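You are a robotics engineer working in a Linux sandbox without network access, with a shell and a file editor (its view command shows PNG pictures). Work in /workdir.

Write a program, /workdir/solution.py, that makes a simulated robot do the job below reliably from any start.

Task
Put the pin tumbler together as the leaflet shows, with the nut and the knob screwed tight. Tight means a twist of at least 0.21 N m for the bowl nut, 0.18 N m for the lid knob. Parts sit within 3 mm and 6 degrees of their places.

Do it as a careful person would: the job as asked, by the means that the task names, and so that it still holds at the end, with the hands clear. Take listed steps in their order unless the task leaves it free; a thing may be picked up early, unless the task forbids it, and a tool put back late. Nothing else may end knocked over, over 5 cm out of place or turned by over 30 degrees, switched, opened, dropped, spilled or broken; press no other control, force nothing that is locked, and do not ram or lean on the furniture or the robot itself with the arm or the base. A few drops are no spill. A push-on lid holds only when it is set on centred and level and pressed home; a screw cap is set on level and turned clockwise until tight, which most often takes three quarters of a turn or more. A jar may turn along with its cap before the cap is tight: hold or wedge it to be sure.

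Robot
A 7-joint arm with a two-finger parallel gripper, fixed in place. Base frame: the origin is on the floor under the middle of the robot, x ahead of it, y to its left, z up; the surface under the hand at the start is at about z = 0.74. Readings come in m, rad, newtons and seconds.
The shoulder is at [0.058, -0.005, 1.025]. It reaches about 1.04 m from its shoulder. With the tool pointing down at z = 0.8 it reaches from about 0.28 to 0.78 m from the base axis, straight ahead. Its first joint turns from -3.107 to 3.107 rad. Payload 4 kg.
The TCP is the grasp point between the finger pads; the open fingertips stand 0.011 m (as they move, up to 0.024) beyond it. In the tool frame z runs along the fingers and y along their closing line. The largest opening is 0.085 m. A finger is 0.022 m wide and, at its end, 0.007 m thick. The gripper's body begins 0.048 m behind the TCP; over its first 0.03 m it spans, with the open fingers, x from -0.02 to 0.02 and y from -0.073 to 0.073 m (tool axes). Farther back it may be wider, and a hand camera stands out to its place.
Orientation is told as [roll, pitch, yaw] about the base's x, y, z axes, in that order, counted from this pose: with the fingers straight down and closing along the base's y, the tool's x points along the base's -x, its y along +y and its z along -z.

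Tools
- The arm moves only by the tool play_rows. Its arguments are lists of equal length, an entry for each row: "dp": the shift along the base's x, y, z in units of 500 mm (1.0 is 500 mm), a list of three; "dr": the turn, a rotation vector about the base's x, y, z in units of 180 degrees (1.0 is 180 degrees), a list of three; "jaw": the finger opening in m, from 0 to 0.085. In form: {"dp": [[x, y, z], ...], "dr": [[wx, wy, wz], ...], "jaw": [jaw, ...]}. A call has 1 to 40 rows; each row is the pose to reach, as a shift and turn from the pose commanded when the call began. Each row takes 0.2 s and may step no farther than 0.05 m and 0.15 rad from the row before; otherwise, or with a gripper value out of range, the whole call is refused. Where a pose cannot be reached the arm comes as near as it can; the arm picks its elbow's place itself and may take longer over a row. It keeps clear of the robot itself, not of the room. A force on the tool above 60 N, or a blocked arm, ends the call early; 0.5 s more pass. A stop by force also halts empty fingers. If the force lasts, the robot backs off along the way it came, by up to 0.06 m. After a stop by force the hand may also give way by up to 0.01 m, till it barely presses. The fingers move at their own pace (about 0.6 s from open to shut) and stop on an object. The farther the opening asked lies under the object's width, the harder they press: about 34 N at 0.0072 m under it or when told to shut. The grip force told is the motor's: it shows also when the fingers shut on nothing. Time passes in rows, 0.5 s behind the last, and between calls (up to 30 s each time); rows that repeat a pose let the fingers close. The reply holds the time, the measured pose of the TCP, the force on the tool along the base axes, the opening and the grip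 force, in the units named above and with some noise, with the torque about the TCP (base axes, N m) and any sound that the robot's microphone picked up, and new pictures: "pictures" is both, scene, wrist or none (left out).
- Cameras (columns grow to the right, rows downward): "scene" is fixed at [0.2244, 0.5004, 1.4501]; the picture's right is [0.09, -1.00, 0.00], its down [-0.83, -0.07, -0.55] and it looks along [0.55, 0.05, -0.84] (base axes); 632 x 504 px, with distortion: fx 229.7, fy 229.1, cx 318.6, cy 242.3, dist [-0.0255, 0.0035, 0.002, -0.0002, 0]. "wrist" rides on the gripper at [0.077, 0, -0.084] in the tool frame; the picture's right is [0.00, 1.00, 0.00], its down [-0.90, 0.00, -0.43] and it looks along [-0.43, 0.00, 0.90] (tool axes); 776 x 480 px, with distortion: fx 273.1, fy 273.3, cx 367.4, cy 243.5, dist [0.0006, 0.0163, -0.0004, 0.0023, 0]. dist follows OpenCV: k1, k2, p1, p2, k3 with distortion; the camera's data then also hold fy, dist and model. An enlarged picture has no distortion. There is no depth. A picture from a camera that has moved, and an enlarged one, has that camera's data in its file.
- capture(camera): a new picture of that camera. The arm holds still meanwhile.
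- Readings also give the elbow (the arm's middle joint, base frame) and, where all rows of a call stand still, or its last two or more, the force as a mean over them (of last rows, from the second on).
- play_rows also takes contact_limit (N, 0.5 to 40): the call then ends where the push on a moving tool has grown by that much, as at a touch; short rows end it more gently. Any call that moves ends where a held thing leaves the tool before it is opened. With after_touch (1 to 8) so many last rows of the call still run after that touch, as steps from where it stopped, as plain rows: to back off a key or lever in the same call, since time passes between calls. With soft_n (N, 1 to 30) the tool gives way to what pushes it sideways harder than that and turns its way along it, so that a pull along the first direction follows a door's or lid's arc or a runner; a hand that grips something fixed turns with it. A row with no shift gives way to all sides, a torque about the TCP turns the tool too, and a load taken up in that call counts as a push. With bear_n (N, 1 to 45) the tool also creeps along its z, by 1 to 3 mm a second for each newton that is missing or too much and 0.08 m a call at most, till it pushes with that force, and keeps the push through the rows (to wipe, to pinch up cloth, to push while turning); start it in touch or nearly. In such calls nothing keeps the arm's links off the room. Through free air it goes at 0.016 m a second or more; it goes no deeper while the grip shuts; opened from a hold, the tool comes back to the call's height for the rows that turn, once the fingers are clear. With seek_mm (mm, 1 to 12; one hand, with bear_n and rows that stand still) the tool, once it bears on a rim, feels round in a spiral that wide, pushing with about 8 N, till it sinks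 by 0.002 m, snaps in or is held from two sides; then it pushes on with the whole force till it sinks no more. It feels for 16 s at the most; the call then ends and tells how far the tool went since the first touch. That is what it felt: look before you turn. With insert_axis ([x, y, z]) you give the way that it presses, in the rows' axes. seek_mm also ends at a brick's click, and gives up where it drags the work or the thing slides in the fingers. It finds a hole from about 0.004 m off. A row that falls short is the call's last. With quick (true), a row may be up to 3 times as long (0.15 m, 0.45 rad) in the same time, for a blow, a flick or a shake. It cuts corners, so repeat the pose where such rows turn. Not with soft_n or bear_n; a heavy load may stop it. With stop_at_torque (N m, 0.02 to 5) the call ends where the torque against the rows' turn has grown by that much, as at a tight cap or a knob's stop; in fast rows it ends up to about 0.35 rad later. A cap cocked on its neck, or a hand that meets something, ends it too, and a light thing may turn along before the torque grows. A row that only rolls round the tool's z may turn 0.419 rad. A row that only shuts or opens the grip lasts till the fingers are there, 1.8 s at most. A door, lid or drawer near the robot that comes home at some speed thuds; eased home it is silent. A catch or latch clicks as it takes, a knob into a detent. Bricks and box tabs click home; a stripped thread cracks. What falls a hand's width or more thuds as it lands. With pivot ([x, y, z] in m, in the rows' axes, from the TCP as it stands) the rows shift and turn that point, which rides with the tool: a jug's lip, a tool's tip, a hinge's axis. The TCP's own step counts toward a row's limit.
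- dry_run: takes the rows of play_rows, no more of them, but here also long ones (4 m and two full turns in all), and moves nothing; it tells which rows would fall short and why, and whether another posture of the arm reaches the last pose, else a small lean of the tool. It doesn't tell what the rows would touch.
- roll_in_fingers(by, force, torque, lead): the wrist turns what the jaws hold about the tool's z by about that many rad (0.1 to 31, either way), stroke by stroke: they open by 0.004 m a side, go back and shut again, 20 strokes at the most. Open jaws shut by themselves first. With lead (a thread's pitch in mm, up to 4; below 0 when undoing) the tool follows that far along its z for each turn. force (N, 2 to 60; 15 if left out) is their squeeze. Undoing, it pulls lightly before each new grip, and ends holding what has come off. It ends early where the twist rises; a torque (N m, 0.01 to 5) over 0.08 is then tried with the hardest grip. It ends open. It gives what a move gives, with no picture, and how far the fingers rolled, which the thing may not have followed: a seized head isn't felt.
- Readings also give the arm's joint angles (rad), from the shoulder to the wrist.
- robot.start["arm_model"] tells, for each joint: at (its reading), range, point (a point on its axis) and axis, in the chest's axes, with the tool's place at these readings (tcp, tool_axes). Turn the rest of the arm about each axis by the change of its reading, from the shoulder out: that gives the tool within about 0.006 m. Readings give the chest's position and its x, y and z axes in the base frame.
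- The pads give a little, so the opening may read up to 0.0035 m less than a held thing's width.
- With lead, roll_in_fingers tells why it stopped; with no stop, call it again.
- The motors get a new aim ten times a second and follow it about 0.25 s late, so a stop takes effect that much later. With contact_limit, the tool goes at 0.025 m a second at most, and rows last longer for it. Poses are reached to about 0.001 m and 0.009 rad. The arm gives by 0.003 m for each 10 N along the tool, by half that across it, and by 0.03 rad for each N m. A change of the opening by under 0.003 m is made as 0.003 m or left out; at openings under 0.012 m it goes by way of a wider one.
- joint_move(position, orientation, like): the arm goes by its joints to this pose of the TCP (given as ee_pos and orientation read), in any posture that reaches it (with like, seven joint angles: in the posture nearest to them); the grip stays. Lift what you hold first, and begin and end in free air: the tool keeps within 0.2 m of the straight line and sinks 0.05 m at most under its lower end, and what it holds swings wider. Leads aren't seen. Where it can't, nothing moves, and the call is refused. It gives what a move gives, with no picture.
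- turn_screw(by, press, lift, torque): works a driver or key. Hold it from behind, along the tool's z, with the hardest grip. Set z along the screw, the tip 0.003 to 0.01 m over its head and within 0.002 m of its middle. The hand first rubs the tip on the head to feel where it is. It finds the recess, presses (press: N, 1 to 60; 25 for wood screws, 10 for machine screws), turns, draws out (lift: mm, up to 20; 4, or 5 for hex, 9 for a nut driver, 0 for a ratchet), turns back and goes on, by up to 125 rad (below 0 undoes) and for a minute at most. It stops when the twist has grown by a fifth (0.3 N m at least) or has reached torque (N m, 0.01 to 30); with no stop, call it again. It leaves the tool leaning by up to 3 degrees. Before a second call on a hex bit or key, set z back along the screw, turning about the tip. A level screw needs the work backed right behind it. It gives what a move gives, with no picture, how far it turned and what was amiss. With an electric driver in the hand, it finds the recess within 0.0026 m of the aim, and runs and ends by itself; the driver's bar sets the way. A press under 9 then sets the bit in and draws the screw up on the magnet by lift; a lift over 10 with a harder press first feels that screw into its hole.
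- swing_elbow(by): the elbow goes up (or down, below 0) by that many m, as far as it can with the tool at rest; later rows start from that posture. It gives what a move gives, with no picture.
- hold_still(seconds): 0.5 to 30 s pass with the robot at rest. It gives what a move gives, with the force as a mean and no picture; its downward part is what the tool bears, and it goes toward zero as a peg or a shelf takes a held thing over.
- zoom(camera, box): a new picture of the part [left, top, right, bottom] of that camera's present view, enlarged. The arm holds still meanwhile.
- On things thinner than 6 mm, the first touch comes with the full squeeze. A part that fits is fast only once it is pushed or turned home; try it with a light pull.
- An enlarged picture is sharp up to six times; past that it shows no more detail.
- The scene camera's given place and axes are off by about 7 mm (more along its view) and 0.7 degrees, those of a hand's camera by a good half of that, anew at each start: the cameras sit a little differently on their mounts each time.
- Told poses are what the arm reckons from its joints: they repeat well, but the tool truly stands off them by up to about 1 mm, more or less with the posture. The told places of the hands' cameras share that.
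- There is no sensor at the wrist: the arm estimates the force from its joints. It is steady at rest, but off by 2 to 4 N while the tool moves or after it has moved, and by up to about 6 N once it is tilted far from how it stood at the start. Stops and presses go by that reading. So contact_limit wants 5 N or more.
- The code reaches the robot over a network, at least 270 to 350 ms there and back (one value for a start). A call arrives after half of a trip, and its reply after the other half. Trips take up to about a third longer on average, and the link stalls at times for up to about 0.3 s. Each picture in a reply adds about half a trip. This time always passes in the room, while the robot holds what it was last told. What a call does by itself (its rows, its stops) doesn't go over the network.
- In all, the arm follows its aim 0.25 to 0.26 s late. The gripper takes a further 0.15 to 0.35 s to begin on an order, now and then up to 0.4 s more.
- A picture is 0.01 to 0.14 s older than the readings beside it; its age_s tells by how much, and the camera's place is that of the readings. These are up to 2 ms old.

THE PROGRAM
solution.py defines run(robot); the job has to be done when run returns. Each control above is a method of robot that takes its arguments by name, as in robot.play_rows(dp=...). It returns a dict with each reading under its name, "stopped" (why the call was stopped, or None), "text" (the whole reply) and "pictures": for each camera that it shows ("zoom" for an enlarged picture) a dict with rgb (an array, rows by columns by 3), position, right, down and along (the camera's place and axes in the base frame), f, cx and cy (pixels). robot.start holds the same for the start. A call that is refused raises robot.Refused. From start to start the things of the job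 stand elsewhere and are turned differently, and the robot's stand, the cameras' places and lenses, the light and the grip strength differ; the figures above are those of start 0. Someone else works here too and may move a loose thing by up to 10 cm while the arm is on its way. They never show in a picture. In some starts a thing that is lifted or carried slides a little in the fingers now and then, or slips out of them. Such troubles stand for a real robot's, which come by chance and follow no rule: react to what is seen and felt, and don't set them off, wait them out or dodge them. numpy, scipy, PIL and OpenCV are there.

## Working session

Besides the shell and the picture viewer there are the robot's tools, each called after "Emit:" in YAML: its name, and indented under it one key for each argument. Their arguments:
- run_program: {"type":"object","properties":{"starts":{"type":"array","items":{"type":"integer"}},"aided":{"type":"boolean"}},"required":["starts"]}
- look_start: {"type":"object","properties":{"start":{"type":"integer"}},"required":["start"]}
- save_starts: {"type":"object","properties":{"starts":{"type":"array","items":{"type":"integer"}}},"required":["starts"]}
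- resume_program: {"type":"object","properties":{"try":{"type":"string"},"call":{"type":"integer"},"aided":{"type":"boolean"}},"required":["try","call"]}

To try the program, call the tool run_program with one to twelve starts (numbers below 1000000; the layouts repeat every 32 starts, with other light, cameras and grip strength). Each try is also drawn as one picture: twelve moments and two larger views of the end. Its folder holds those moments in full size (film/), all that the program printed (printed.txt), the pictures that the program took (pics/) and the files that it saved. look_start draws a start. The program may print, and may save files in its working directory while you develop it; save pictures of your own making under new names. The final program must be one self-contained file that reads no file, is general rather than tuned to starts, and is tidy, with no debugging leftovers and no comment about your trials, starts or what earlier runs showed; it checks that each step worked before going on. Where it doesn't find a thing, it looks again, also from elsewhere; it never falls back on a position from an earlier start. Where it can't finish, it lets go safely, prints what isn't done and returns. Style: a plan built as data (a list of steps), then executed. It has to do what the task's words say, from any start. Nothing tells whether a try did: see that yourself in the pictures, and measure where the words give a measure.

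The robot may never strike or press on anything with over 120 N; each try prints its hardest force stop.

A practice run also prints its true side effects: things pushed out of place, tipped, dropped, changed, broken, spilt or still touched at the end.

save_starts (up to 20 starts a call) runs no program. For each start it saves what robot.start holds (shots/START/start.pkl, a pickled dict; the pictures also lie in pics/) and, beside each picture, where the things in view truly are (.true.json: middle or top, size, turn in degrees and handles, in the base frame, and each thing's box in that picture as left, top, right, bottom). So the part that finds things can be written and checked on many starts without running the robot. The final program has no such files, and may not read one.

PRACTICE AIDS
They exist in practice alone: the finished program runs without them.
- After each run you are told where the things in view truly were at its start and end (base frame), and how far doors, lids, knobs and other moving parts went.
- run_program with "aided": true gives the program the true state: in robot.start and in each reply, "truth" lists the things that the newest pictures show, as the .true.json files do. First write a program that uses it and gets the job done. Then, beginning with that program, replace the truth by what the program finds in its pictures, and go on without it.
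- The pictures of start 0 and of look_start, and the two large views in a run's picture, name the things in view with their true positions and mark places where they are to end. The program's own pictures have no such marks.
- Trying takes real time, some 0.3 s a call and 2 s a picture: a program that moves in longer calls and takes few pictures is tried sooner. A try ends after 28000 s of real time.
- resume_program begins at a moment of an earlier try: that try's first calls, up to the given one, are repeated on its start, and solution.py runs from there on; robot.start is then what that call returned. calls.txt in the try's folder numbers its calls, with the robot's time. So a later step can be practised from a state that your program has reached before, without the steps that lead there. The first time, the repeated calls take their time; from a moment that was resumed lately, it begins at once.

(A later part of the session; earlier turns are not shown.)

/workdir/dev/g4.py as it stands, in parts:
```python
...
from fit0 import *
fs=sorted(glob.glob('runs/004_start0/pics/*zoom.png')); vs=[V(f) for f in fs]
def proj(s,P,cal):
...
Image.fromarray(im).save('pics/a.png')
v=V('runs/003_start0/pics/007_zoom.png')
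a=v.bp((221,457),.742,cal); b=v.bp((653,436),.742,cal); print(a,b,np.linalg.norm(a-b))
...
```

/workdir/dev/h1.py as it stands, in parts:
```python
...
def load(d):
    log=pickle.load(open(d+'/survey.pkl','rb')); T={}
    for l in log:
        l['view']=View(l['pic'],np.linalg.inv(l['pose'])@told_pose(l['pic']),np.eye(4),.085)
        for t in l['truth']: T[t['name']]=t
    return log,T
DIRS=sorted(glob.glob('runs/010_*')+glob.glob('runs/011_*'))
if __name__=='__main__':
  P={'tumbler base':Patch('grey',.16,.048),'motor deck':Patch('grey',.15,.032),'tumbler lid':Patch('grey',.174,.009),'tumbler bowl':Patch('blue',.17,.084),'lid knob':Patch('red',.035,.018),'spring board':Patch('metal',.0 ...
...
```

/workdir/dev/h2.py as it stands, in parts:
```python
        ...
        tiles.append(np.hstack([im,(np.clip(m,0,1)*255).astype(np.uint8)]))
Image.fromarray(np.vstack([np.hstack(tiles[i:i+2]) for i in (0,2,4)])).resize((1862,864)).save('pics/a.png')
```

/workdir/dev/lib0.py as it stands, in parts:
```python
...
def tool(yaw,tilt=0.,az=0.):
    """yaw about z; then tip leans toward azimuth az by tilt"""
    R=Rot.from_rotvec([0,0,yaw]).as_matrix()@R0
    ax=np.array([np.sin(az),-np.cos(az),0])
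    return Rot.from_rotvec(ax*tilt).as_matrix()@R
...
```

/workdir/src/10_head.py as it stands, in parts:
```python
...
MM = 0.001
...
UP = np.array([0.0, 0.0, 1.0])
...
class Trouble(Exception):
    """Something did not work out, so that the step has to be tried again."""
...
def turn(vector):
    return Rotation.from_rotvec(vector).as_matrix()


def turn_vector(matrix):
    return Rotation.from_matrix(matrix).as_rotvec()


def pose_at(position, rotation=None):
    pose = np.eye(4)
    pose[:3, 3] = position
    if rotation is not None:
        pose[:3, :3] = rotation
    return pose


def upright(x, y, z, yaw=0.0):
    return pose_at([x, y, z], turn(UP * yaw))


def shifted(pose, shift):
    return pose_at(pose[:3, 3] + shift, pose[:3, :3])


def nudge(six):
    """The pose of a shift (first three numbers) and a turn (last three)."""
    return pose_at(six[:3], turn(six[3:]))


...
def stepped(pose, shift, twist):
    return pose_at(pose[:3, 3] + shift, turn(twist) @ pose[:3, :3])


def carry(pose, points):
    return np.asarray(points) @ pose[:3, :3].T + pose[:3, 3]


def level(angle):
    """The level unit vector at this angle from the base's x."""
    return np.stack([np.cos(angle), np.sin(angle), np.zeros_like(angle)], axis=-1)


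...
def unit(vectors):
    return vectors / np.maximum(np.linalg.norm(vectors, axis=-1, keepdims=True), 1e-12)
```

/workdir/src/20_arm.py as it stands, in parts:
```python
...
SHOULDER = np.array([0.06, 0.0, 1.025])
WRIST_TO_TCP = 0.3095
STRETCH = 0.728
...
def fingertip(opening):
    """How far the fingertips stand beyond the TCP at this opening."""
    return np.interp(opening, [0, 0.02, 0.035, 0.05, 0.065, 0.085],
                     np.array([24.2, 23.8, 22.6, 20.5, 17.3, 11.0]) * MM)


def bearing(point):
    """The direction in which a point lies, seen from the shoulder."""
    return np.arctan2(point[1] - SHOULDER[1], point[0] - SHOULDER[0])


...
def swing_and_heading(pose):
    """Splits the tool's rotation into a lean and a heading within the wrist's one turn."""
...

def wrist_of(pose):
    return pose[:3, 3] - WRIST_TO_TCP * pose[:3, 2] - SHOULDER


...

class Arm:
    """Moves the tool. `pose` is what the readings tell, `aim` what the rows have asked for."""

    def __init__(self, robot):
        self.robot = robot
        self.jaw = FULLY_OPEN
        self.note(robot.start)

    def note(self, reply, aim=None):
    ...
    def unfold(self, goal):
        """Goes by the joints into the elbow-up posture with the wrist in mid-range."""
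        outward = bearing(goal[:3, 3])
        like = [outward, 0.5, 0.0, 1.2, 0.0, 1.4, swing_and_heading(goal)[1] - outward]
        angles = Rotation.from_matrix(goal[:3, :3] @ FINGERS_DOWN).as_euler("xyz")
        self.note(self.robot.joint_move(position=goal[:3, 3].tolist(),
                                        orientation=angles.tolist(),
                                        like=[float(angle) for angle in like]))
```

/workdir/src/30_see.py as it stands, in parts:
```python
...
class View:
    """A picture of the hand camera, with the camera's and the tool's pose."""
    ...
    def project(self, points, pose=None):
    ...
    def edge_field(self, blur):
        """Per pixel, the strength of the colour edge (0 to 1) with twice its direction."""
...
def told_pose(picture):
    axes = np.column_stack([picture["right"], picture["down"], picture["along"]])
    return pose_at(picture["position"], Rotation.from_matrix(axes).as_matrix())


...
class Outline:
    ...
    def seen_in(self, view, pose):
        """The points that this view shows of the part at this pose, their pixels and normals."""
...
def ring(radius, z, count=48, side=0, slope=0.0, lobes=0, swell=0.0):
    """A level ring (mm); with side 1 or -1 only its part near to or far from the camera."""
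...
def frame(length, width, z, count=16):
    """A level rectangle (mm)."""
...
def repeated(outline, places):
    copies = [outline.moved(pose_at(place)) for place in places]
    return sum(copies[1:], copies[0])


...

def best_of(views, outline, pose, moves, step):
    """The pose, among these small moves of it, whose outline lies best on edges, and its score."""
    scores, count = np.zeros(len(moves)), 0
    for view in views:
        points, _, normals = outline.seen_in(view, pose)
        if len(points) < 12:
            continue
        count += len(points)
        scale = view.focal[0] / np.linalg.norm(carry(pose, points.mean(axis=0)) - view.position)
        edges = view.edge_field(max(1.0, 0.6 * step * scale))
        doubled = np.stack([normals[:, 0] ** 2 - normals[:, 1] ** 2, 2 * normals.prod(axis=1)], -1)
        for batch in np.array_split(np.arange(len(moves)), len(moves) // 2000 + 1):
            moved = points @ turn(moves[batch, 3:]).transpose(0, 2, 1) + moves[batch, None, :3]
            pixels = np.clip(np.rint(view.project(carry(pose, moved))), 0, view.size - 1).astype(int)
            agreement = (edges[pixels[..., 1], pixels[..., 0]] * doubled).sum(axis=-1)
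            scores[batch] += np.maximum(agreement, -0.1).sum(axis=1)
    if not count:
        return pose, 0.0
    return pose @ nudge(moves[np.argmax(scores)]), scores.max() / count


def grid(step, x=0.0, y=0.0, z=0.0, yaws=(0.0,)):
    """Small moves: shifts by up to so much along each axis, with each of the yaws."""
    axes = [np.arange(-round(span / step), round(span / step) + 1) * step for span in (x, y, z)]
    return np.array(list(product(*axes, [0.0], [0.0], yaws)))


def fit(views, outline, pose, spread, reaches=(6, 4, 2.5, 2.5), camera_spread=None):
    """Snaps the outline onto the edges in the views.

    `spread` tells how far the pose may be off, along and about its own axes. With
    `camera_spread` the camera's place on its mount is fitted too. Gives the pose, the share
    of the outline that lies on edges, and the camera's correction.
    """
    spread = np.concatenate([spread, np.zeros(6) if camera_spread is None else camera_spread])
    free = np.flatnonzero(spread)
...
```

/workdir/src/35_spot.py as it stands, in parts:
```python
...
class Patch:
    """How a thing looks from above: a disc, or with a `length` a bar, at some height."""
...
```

View /workdir/runs/008_start0/film.png

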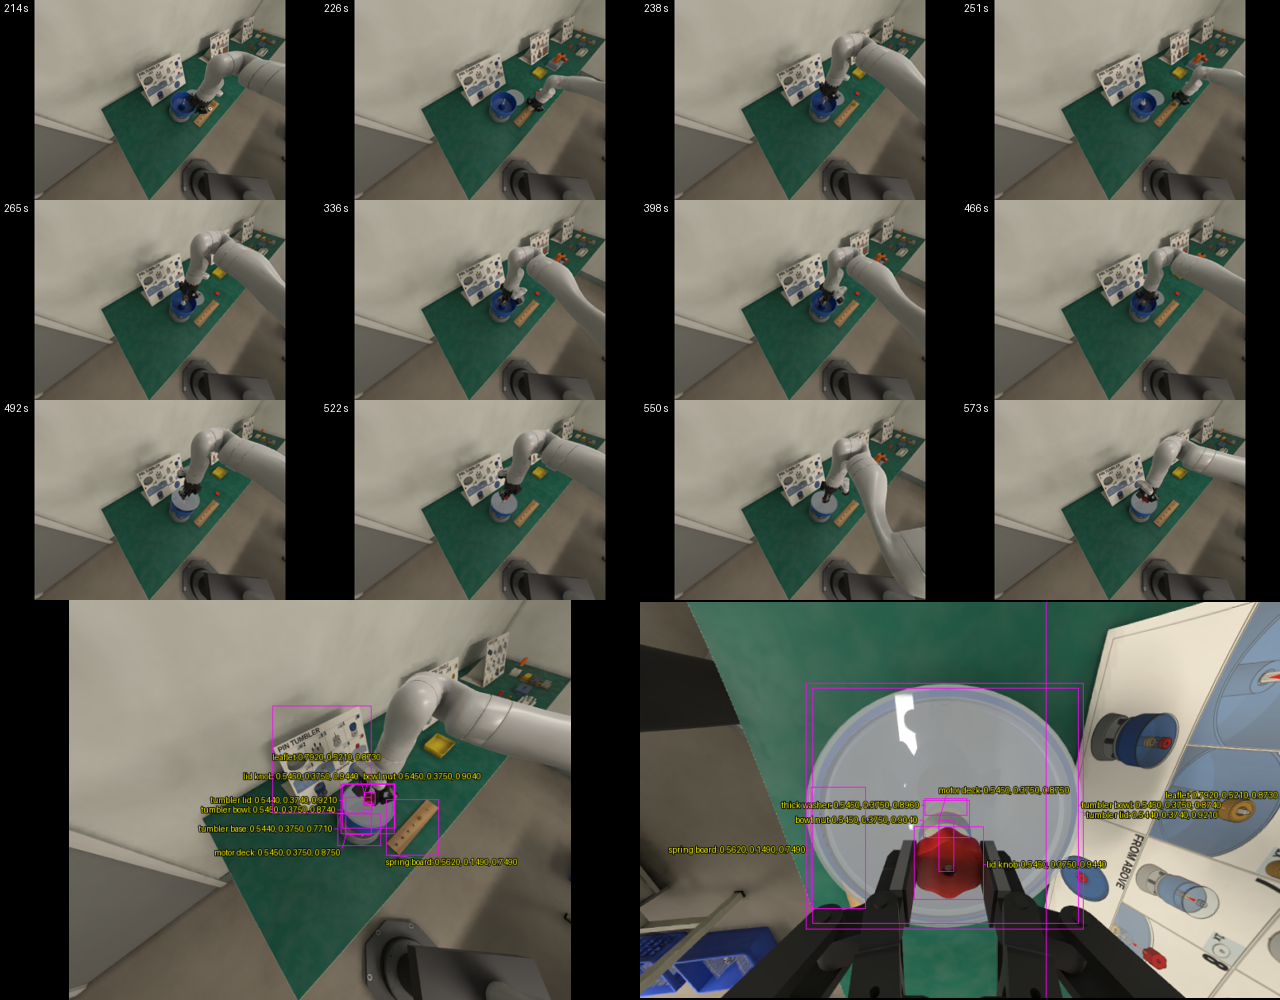

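```bash
cd /workdir; python - <<'EOF'
s=open('src/30_see.py').read()
a=s.index('def best_of('); b=s.index('def fit(')
s=s[:a]+'''def grid(step, *spans):
    """Shifts in these steps, as far as each of the spans (vectors) reaches either way."""
    counts = [round(np.linalg.norm(span) / step) for span in spans]
    return np.array([sum(k * step * unit(span) for k, span in zip(ks, spans))
                     for ks in product(*(range(-count, count + 1) for count in counts))])


def best_of(views, outline, poses, shifts, step):
    """Among these poses, with each of the shifts, the one whose outline lies best on edges."""
    scores = np.zeros((len(poses), len(shifts)))
    for view in views:
        distance = np.linalg.norm(carry(poses[0], outline.points.mean(axis=0)) - view.position)
        edges = view.edge_field(max(1.0, 0.6 * step * view.focal[0] / distance))
        for score, pose in zip(scores, poses):
            points, _, normals = outline.seen_in(view, pose)
            doubled = np.stack([normals[:, 0] ** 2 - normals[:, 1] ** 2, 2 * normals.prod(axis=1)], -1)
            pixels = view.project(carry(pose, points) + shifts[:, None])
            pixels = np.clip(np.rint(pixels), 0, view.size - 1).astype(int)
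            agreement = (edges[pixels[..., 1], pixels[..., 0]] * doubled).sum(axis=-1)
            score += np.maximum(agreement, -0.1).sum(axis=1) / max(len(points), 30)
    best_pose, best_shift = np.unravel_index(scores.argmax(), scores.shape)
    return shifted(poses[best_pose], shifts[best_shift])


'''+s[b:]
open('src/30_see.py','w').write(s)

s=open('src/10_head.py').read()
s=s.replace('''def nudge(six):''','''def spun(pose, angle):
    """The pose turned about its own z."""
    return pose @ upright(0, 0, 0, angle)


def nudge(six):''')
open('src/10_head.py','w').write(s)

s=open('src/20_arm.py').read()
a=s.index('def wrist_of('); b=s.index('class Arm:')
s=s[:a]+'''def wrist_twist(pose):
    return swing_and_heading(pose)[1] - bearing(pose[:3, 3])


def in_reach(pose, spare=0.0):
    wrist = pose[:3, 3] - WRIST_TO_TCP * pose[:3, 2]
    return np.linalg.norm(wrist - SHOULDER) <= STRETCH - spare


def reaching(pose):
    """The pose, leaning outward about the TCP as far as it takes to reach it."""
    for lean in np.arange(0, 0.6, 0.02):
        leaning = stepped(pose, 0, level(bearing(pose[:3, 3]) - np.pi / 2) * lean)
        if in_reach(leaning):
            break
    return leaning


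'''+s[b:]
s=s.replace('''        outward = bearing(goal[:3, 3])
        like = [outward, 0.5, 0.0, 1.2, 0.0, 1.4, swing_and_heading(goal)[1] - outward]
''','''        like = [bearing(goal[:3, 3]), 0.5, 0.0, 1.2, 0.0, 1.4, wrist_twist(goal)]
''')
open('src/20_arm.py','w').write(s)
EOF
cat > src/40_parts.py <<'EOF'
# ---------------------------------------------------------------- the parts

NEAR, FAR = 1, -1
PEGS = 59.4 * MM * level(np.arange(4) * np.pi / 2)
SPRING_POSTS = [np.array([along, 0, 8]) * MM for along in (-125, -85, -45, -5)]
WASHER_POST = np.array([40, 0, 14]) * MM
NUT_POST = np.array([105, 0, 8]) * MM


@dataclass(eq=False)
class Part:
    """What is known of a kind of part.

    `solids` are tubes (inner radius, outer radius, top; mm) that the hand keeps clear of.
    The jaws close on `width`, `off_axis` from the middle, with their tips `tips` over the
    underside. A part that is not round repeats itself after a turn of `period`.
    """
    name: str
    patch: Patch
    outline: Outline
    solids: list
    period: float = 0.0
    width: float = 0.0
    tips: float = 0.0
    off_axis: float = 0.0
    weight: float = 0.0
    posts: list = field(default_factory=list)

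    @property
    def radius(self):
        return max(outer for _, outer, _ in self.solids) * MM

    @property
    def height(self):
        return max(top for _, _, top in self.solids) * MM

    @property
    def jaw(self):
        return max(self.width + 0.016, 0.028)


BASE_RIM = ring(80, 47.2, 96, FAR, 0.128)
BASE = Part("base", Patch("plain", 0.16, 0.048),
            BASE_RIM + ring(76.8, 51.8, 48) + repeated(ring(3, 63, 12), PEGS),
            solids=[(0, 86, 52), (54, 65, 63)], period=np.pi / 2)
SPRING = Part("spring", Patch("plain", 0.019, 0.038),
              ring(9.25, 37.7, 64, FAR, 0.3) + ring(5.55, 37.7, 48, NEAR, 0.3)
              + ring(9.3, 0.3, 48, NEAR, -0.35),
              solids=[(0, 9.5, 38)], width=0.019, tips=0.018, posts=SPRING_POSTS)
DECK = Part("motor deck", Patch("plain", 0.15, 0.032),
            ring(75, 32.2, 96) + repeated(ring(4.9, 32.2, 12), PEGS),
            solids=[(0, 75, 33), (0, 7, 151)], period=np.pi / 2, width=0.005, tips=0.113,
            weight=5.5)
BOWL = Part("bowl", Patch("blue", 0.17, 0.084),
            ring(85, 84, 72) + ring(81.4, 84, 72) + ring(15, 62, 32) + ring(7.3, 62, 24),
            solids=[(81, 85, 84), (0, 15, 62)], width=0.004, tips=0.054, off_axis=0.0832,
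            weight=3.5)
WASHER = Part("washer", Patch("plain", 0.032, 0.005),
              ring(15.8, 4.7, 64, FAR, 0.3) + ring(15.9, 0.3, 64, NEAR, -0.3)
              + ring(5.6, 4.7, 32, NEAR, 0.3),
              solids=[(0, 16, 5)], width=0.032, tips=-0.003, posts=[WASHER_POST])
NUT = Part("bowl nut", Patch("plain", 0.032, 0.011),
           ring(15.55, 10, 64, FAR, 0.3) + ring(15.55, 1, 64, NEAR, -0.3)
           + ring(5.5, 10.6, 32, NEAR, 0.3),
           solids=[(0, 16, 11)], width=0.0315, tips=0.002, posts=[NUT_POST])
LID = Part("lid", Patch("plain", 0.174, 0.009),
           ring(87, 9.3, 96) + ring(16, 22, 32) + ring(3.75, 22, 16),
           solids=[(0, 87, 9.5), (0, 17, 22)], width=0.033, tips=0.0115, weight=1.0)
KNOB = Part("lid knob", Patch("red", 0.035, 0.018),
            ring(17.35, 19.6, 96, FAR, 0.3, lobes=6, swell=1.25)
            + ring(17.35, 6.4, 96, NEAR, -0.3, lobes=6, swell=1.25)
            + ring(3.5, 19.6, 32, NEAR, 0.3),
            solids=[(0, 18.5, 20)], period=np.pi / 3, width=0.036, tips=0.006)
BOARD = Part("board", Patch("plain", 0.06, 0.008, length=0.3),
             frame(300, 60, 8) + repeated(ring(15.8, 5, 16), [WASHER_POST])
             + repeated(ring(15.5, 10, 24), [NUT_POST]),
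             solids=[(0, 30, 8)], period=2 * np.pi)


# ---------------------------------------------------------------- the hand camera

GOOD_FIT = 0.55


class Eye:
    """Takes pictures with the hand camera and measures parts in them."""

    def __init__(self, arm):
        self.arm = arm
        self.mounts = []
        self.correction = np.eye(4)
        self.wide = self.view_of(arm.robot.start["pictures"]["wrist"])

    def view_of(self, picture):
        self.mounts.append(np.linalg.inv(self.arm.pose) @ told_pose(picture))
        mounts = np.array(self.mounts)
        self.mount = pose_at(np.median(mounts[:, :3, 3], axis=0),
                             Rotation.from_matrix(mounts[:, :3, :3]).mean().as_matrix())
        return View(picture, self.mount, self.correction, self.arm.opening)

    def look(self):
        return self.view_of(self.arm.robot.capture(camera="wrist")["pictures"]["wrist"])

    def zoom(self, part, pose, margin):
        """An enlarged picture of the part with a margin round it."""
        camera = self.arm.pose @ self.mount @ self.correction
        points = carry(pose, part.outline.points)
        pixels = self.wide.project(points, camera)
        scale = self.wide.focal / max((points.mean(axis=0) - camera[:3, 3]) @ camera[:3, 2], 0.05)
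        middle = (pixels.min(axis=0) + pixels.max(axis=0)) / 2
        half = np.maximum(np.ptp(pixels, axis=0) / 2 + margin * scale, 0.055 * scale)
        low = np.clip(middle - half, 0, self.wide.size - 60)
        high = np.clip(middle + half, low + 60, self.wide.size)
        reply = self.arm.robot.zoom(camera="wrist", box=[int(edge) for edge in (*low, *high)])
        return self.view_of(reply["pictures"]["zoom"])

    def measure(self, part, guess, span, rise=0.0, tilt=0.0, any_yaw=False):
        """The pose of a part that stands within `span` of the guess, or None if none does.

        Its height may be off by `rise` and its level by `tilt`.
        """
        view = self.zoom(part, guess, span + rise + 5 * MM)
        step = max(span / 10, 0.5 * MM)
        yaws = [0.0]
        if any_yaw and part.period:
            yaws = np.arange(0, part.period, 0.05)
        if part.patch.length:
            yaws = [end + yaw for end in (0, np.pi) for yaw in np.linspace(-0.06, 0.06, 13)]
        shifts = grid(step, level(0.0) * span, level(np.pi / 2) * span, UP * rise)
        pose = best_of([view], part.outline, [spun(guess, yaw) for yaw in yaws], shifts, step)
        spread = [2 * MM, 2 * MM, rise, tilt, tilt, 0.03 * bool(part.period)]
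        pose, quality, _ = fit([view], part.outline, pose, spread)
        return pose if quality > GOOD_FIT else None

    def measure_held(self, part, held):
        """The part's pose in the tool frame, allowing for a slide or a swing in the fingers."""
        view = self.zoom(part, self.arm.pose @ held, 0.015)
        pads = pose_at([0, 0, fingertip(part.width) - 0.008])
        swings = [view.tool @ pads @ pose_at(np.zeros(3), turn([0, swing, 0]))
                  @ np.linalg.inv(pads) @ held for swing in np.linspace(-0.2, 0.2, 21)]
        across, closing, along = view.tool[:3, :3].T
        shifts = grid(0.7 * MM, across * 4 * MM, closing * 1.4 * MM, along * 8 * MM)
        pose = best_of([view], part.outline, swings, shifts, 0.7 * MM)
        spread = [2 * MM, 2 * MM, 3 * MM, 0.05, 0.05, 0.03 * bool(part.period)]
        pose, quality, _ = fit([view], part.outline, pose, spread)
        if quality < GOOD_FIT:
            raise Trouble(f"the {part.name} is not in the fingers as it should be")
        return np.linalg.inv(view.tool) @ pose

    def calibrate(self, views, base):
        """Fits the camera's place on its mount to views of the base; gives the base's pose."""
        leeway = [5 * MM] * 3 + [0.007] * 3
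        base, _, rough = fit(views, BASE_RIM, base, [5 * MM, 5 * MM, 0, 0, 0, 0],
                             (40, 30, 20, 12, 6, 3), leeway)
        yaws = np.arange(0, BASE.period, 0.01)
        base = best_of(views, BASE.outline, [spun(base, yaw) for yaw in yaws], np.zeros((1, 3)), MM)
        base, quality, fine = fit(views, BASE.outline, base, [MM, MM, 0, 0, 0, 0.02],
                                  (3, 2.5, 2.5), leeway)
        if quality < GOOD_FIT:
            raise Trouble("the base does not show clearly")
        self.correction = self.correction @ rough @ fine
        return base


EOF
cat > dev/h4.py <<'EOF'
import glob,pickle,time,sys,json
from PIL import Image
exec(''.join(open(f).read() for f in sorted(glob.glob('src/[1-4]*.py'))))
np.set_printoptions(precision=2,suppress=True,linewidth=200)
CORR=np.array([[0.999994, 0.001802, -0.002951, -0.002194], [-0.001806, 0.999997, -0.00138, -0.005476], [0.002948, 0.001386, 0.999995, 0.002575], [0.0, 0.0, 0.0, 1.0]])
MOUNT=np.array([[-0.001638, -0.902819, -0.430017, 0.076777], [0.999999, -0.001407, -0.000856, 0.000116], [0.000168, -0.430018, 0.90282, -0.084761], [0.0, 0.0, 0.0, 1.0]])
def lv(f,opening,k=1.):
    c=json.load(open(f.replace('.png','.json'))); im=np.array(Image.open(f).convert('RGB'))
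    if k!=1:
        im=cv2.resize(im,None,fx=k,fy=k,interpolation=cv2.INTER_AREA); c['f']*=k; c['cx']=(c['cx']+.5)*k-.5; c['cy']=(c['cy']+.5)*k-.5
    c['rgb']=im
    return View(c,MOUNT,CORR,opening)
def draw(v,o,p,k=1):
    im=cv2.resize(v.rgb,None,fx=k,fy=k,interpolation=cv2.INTER_CUBIC)
    for q in o.seen_in(v,p)[1]: cv2.circle(im,tuple(int(x) for x in np.rint((q+.5)*k-.5)),1,(255,0,255),-1)
    return im
if __name__=='__main__':
  R5,R7,R8='runs/005_start0/pics/','runs/007_start0/pics/','runs/008_start0/pics/'
  cases=[(SPRING,R5+'%03d'%n,.035,upright(x,y,.748)) for n,x,y in ((16,.471,.234),(37,.5,.207),(58,.529,.179),(79,.559,.152))]
  cases+=[(SPRING,R5+'%03d'%n,.019,None) for n in (25,27,46,48,67,69,87,90)]
  cases+=[(WASHER,R7+'181',.048,upright(.592,.121,.754)),(WASHER,R7+'199',.046,upright(.545,.374,.894))]+[(WASHER,R7+n,.032,None) for n in ('186','189','196')]
  cases+=[(NUT,R7+'202',.048,upright(.639,.077,.748)),(NUT,R7+'230',.048,upright(.545,.374,.899))]+[(NUT,R7+n,.032,None) for n in ('210','213','219')]
  cases+=[(KNOB,R8+'262',.055,upright(.756,.0205,.74,.07))]+[(KNOB,f[:-9],.036,None) for f in sorted(glob.glob(R8+'*zoom.png'))[8:]]
  tiles=[]
  for part,f,op,g in cases:
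    v=lv(f+'_zoom.png',op)
    if g is None: g=v.tool@pose_at([0,0,part.tips+fingertip(.018 if part is SPRING else part.width)],np.diag([1.,-1,-1]))
    d=np.linalg.norm(carry(g,[0,0,part.height])-v.position); v=lv(f+'_zoom.png',op,4400*d/v.focal[0])
    p=best_of([v],part.outline,[g],grid(.5*MM,level(0.)*2*MM,level(np.pi/2)*2*MM),.5*MM)
    yw=.03*bool(part.period)
    p1,q1,_=fit([v],part.outline,p,[2*MM,2*MM,3*MM,0,0,yw]); p2,q2,_=fit([v],part.outline,p,[2*MM,2*MM,3*MM,.05,.05,yw])
    e=lambda p:(v.tool[:3,:3].T@(p[:3,3]-g[:3,3])*1000*[1,1,-1],np.degrees(v.tool[:3,:3].T@turn_vector(p[:3,:3]@g[:3,:3].T)))
    print(part.name,f[-3:],'%.2f'%q1,e(p1)[0],' %.2f'%q2,*e(p2))
    tiles.append(cv2.resize(draw(v,part.outline,p1,3)[:,:],(465,288),interpolation=cv2.INTER_AREA))
  while len(tiles)%4: tiles.append(tiles[0]*0)
  Image.fromarray(np.vstack([np.hstack(tiles[i:i+4]) for i in range(0,len(tiles),4)])).save('pics/a.png')
EOF
python dev/h4.py
```

```text
spring 016 0.83 [0.9  0.71 1.08]  0.82 [0.72 0.57 1.07] [ 0.21 -0.28  0.  ]
spring 037 0.89 [1.23 0.73 0.55]  0.89 [1.06 0.05 0.5 ] [ 1.11 -0.22 -0.  ]
spring 058 0.87 [ 0.28 -0.17 -0.15]  0.87 [ 0.12 -0.04 -0.22] [-0.22 -0.18 -0.  ]
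spring 079 0.84 [ 0.01  0.56 -0.13]  0.86 [ 0.15  0.72 -0.01] [-0.29  0.09 -0.  ]
spring 025 0.88 [-0.66  0.35 -0.91]  0.82 [-0.56  0.09 -0.9 ] [ 0.46  0.2  -0.  ]
spring 027 0.92 [-0.39  0.31 -0.63]  0.87 [-0.37  0.1  -0.69] [ 0.36  0.15 -0.  ]
spring 046 0.95 [-1.01  0.35 -0.69]  0.95 [-1.18  0.19 -0.67] [ 0.28 -0.36  0.  ]
spring 048 0.95 [-1.09  0.34 -0.74]  0.97 [-1.24  0.27 -0.64] [ 0.12 -0.5   0.  ]
spring 067 0.85 [-0.69  0.27 -0.43]  0.85 [-0.64  0.02 -0.44] [ 0.43  0.12 -0.  ]
spring 069 0.88 [-1.21  0.32 -0.96]  0.88 [-1.24  0.13 -0.98] [ 0.32 -0.01 -0.  ]
spring 087 0.78 [-0.1   0.41 -0.67]  0.91 [ 0.36 -0.01 -0.5 ] [ 0.75  0.55 -0.  ]
spring 090 0.85 [-0.16  0.41 -0.74]  0.88 [ 0.36  0.02 -0.54] [ 0.7   0.61 -0.  ]
washer 181 0.92 [0.59 0.31 0.99]  0.92 [0.63 0.31 1.04] [-0.31  0.12  0.  ]
washer 199 0.77 [ 0.4  -0.23  1.04]  0.78 [ 0.67 -0.24  1.38] [-0.47  0.7  -0.01]
washer 186 0.90 [-0.62  0.4   0.76]  0.96 [-1.65  0.33 -0.44] [-0.87 -1.49  0.  ]
washer 189 0.86 [-0.47  0.26  0.94]  0.89 [-1.25  0.28  0.05] [-0.87 -1.2   0.  ]
washer 196 0.83 [-0.79  0.12  0.53]  0.92 [-1.01  0.19  0.36] [-1.04 -0.67  0.  ]
bowl nut 202 0.92 [1.62 0.09 1.74]  0.91 [1.29 0.03 1.4 ] [ 0.8  -0.99 -0.  ]
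bowl nut 230 0.81 [ 1.   -0.08  1.92]  0.83 [ 0.29 -0.08  1.25] [ 1.11 -1.73 -0.02]
bowl nut 210 0.86 [1.1  0.3  1.94]  0.83 [0.56 0.21 1.43] [ 0.85 -1.32  0.  ]
bowl nut 213 0.87 [1.08 0.2  1.91]  0.88 [0.3  0.2  1.17] [ 0.11 -1.77  0.  ]
bowl nut 219 0.77 [0.48 0.08 1.57]  0.78 [-0.11  0.15  1.04] [ 0.27 -1.99  0.  ]
lid knob 262 0.96 [0.47 0.14 0.32]  0.95 [ 0.45 -0.02  0.33] [ 0.59 -0.15 -0.11]
lid knob 267 0.92 [-0.26  0.15 -0.75]  0.99 [-0.62  0.41 -0.94] [-0.96 -0.94  0.01]
lid knob 270 0.91 [-0.22  0.16 -0.68]  0.99 [-0.5   0.45 -0.86] [-1.11 -0.68 -0.09]
lid knob 275 0.87 [ 0.08  0.18 -0.34]  0.99 [-0.62  0.43 -0.78] [-0.98 -1.75 -0.17]
```

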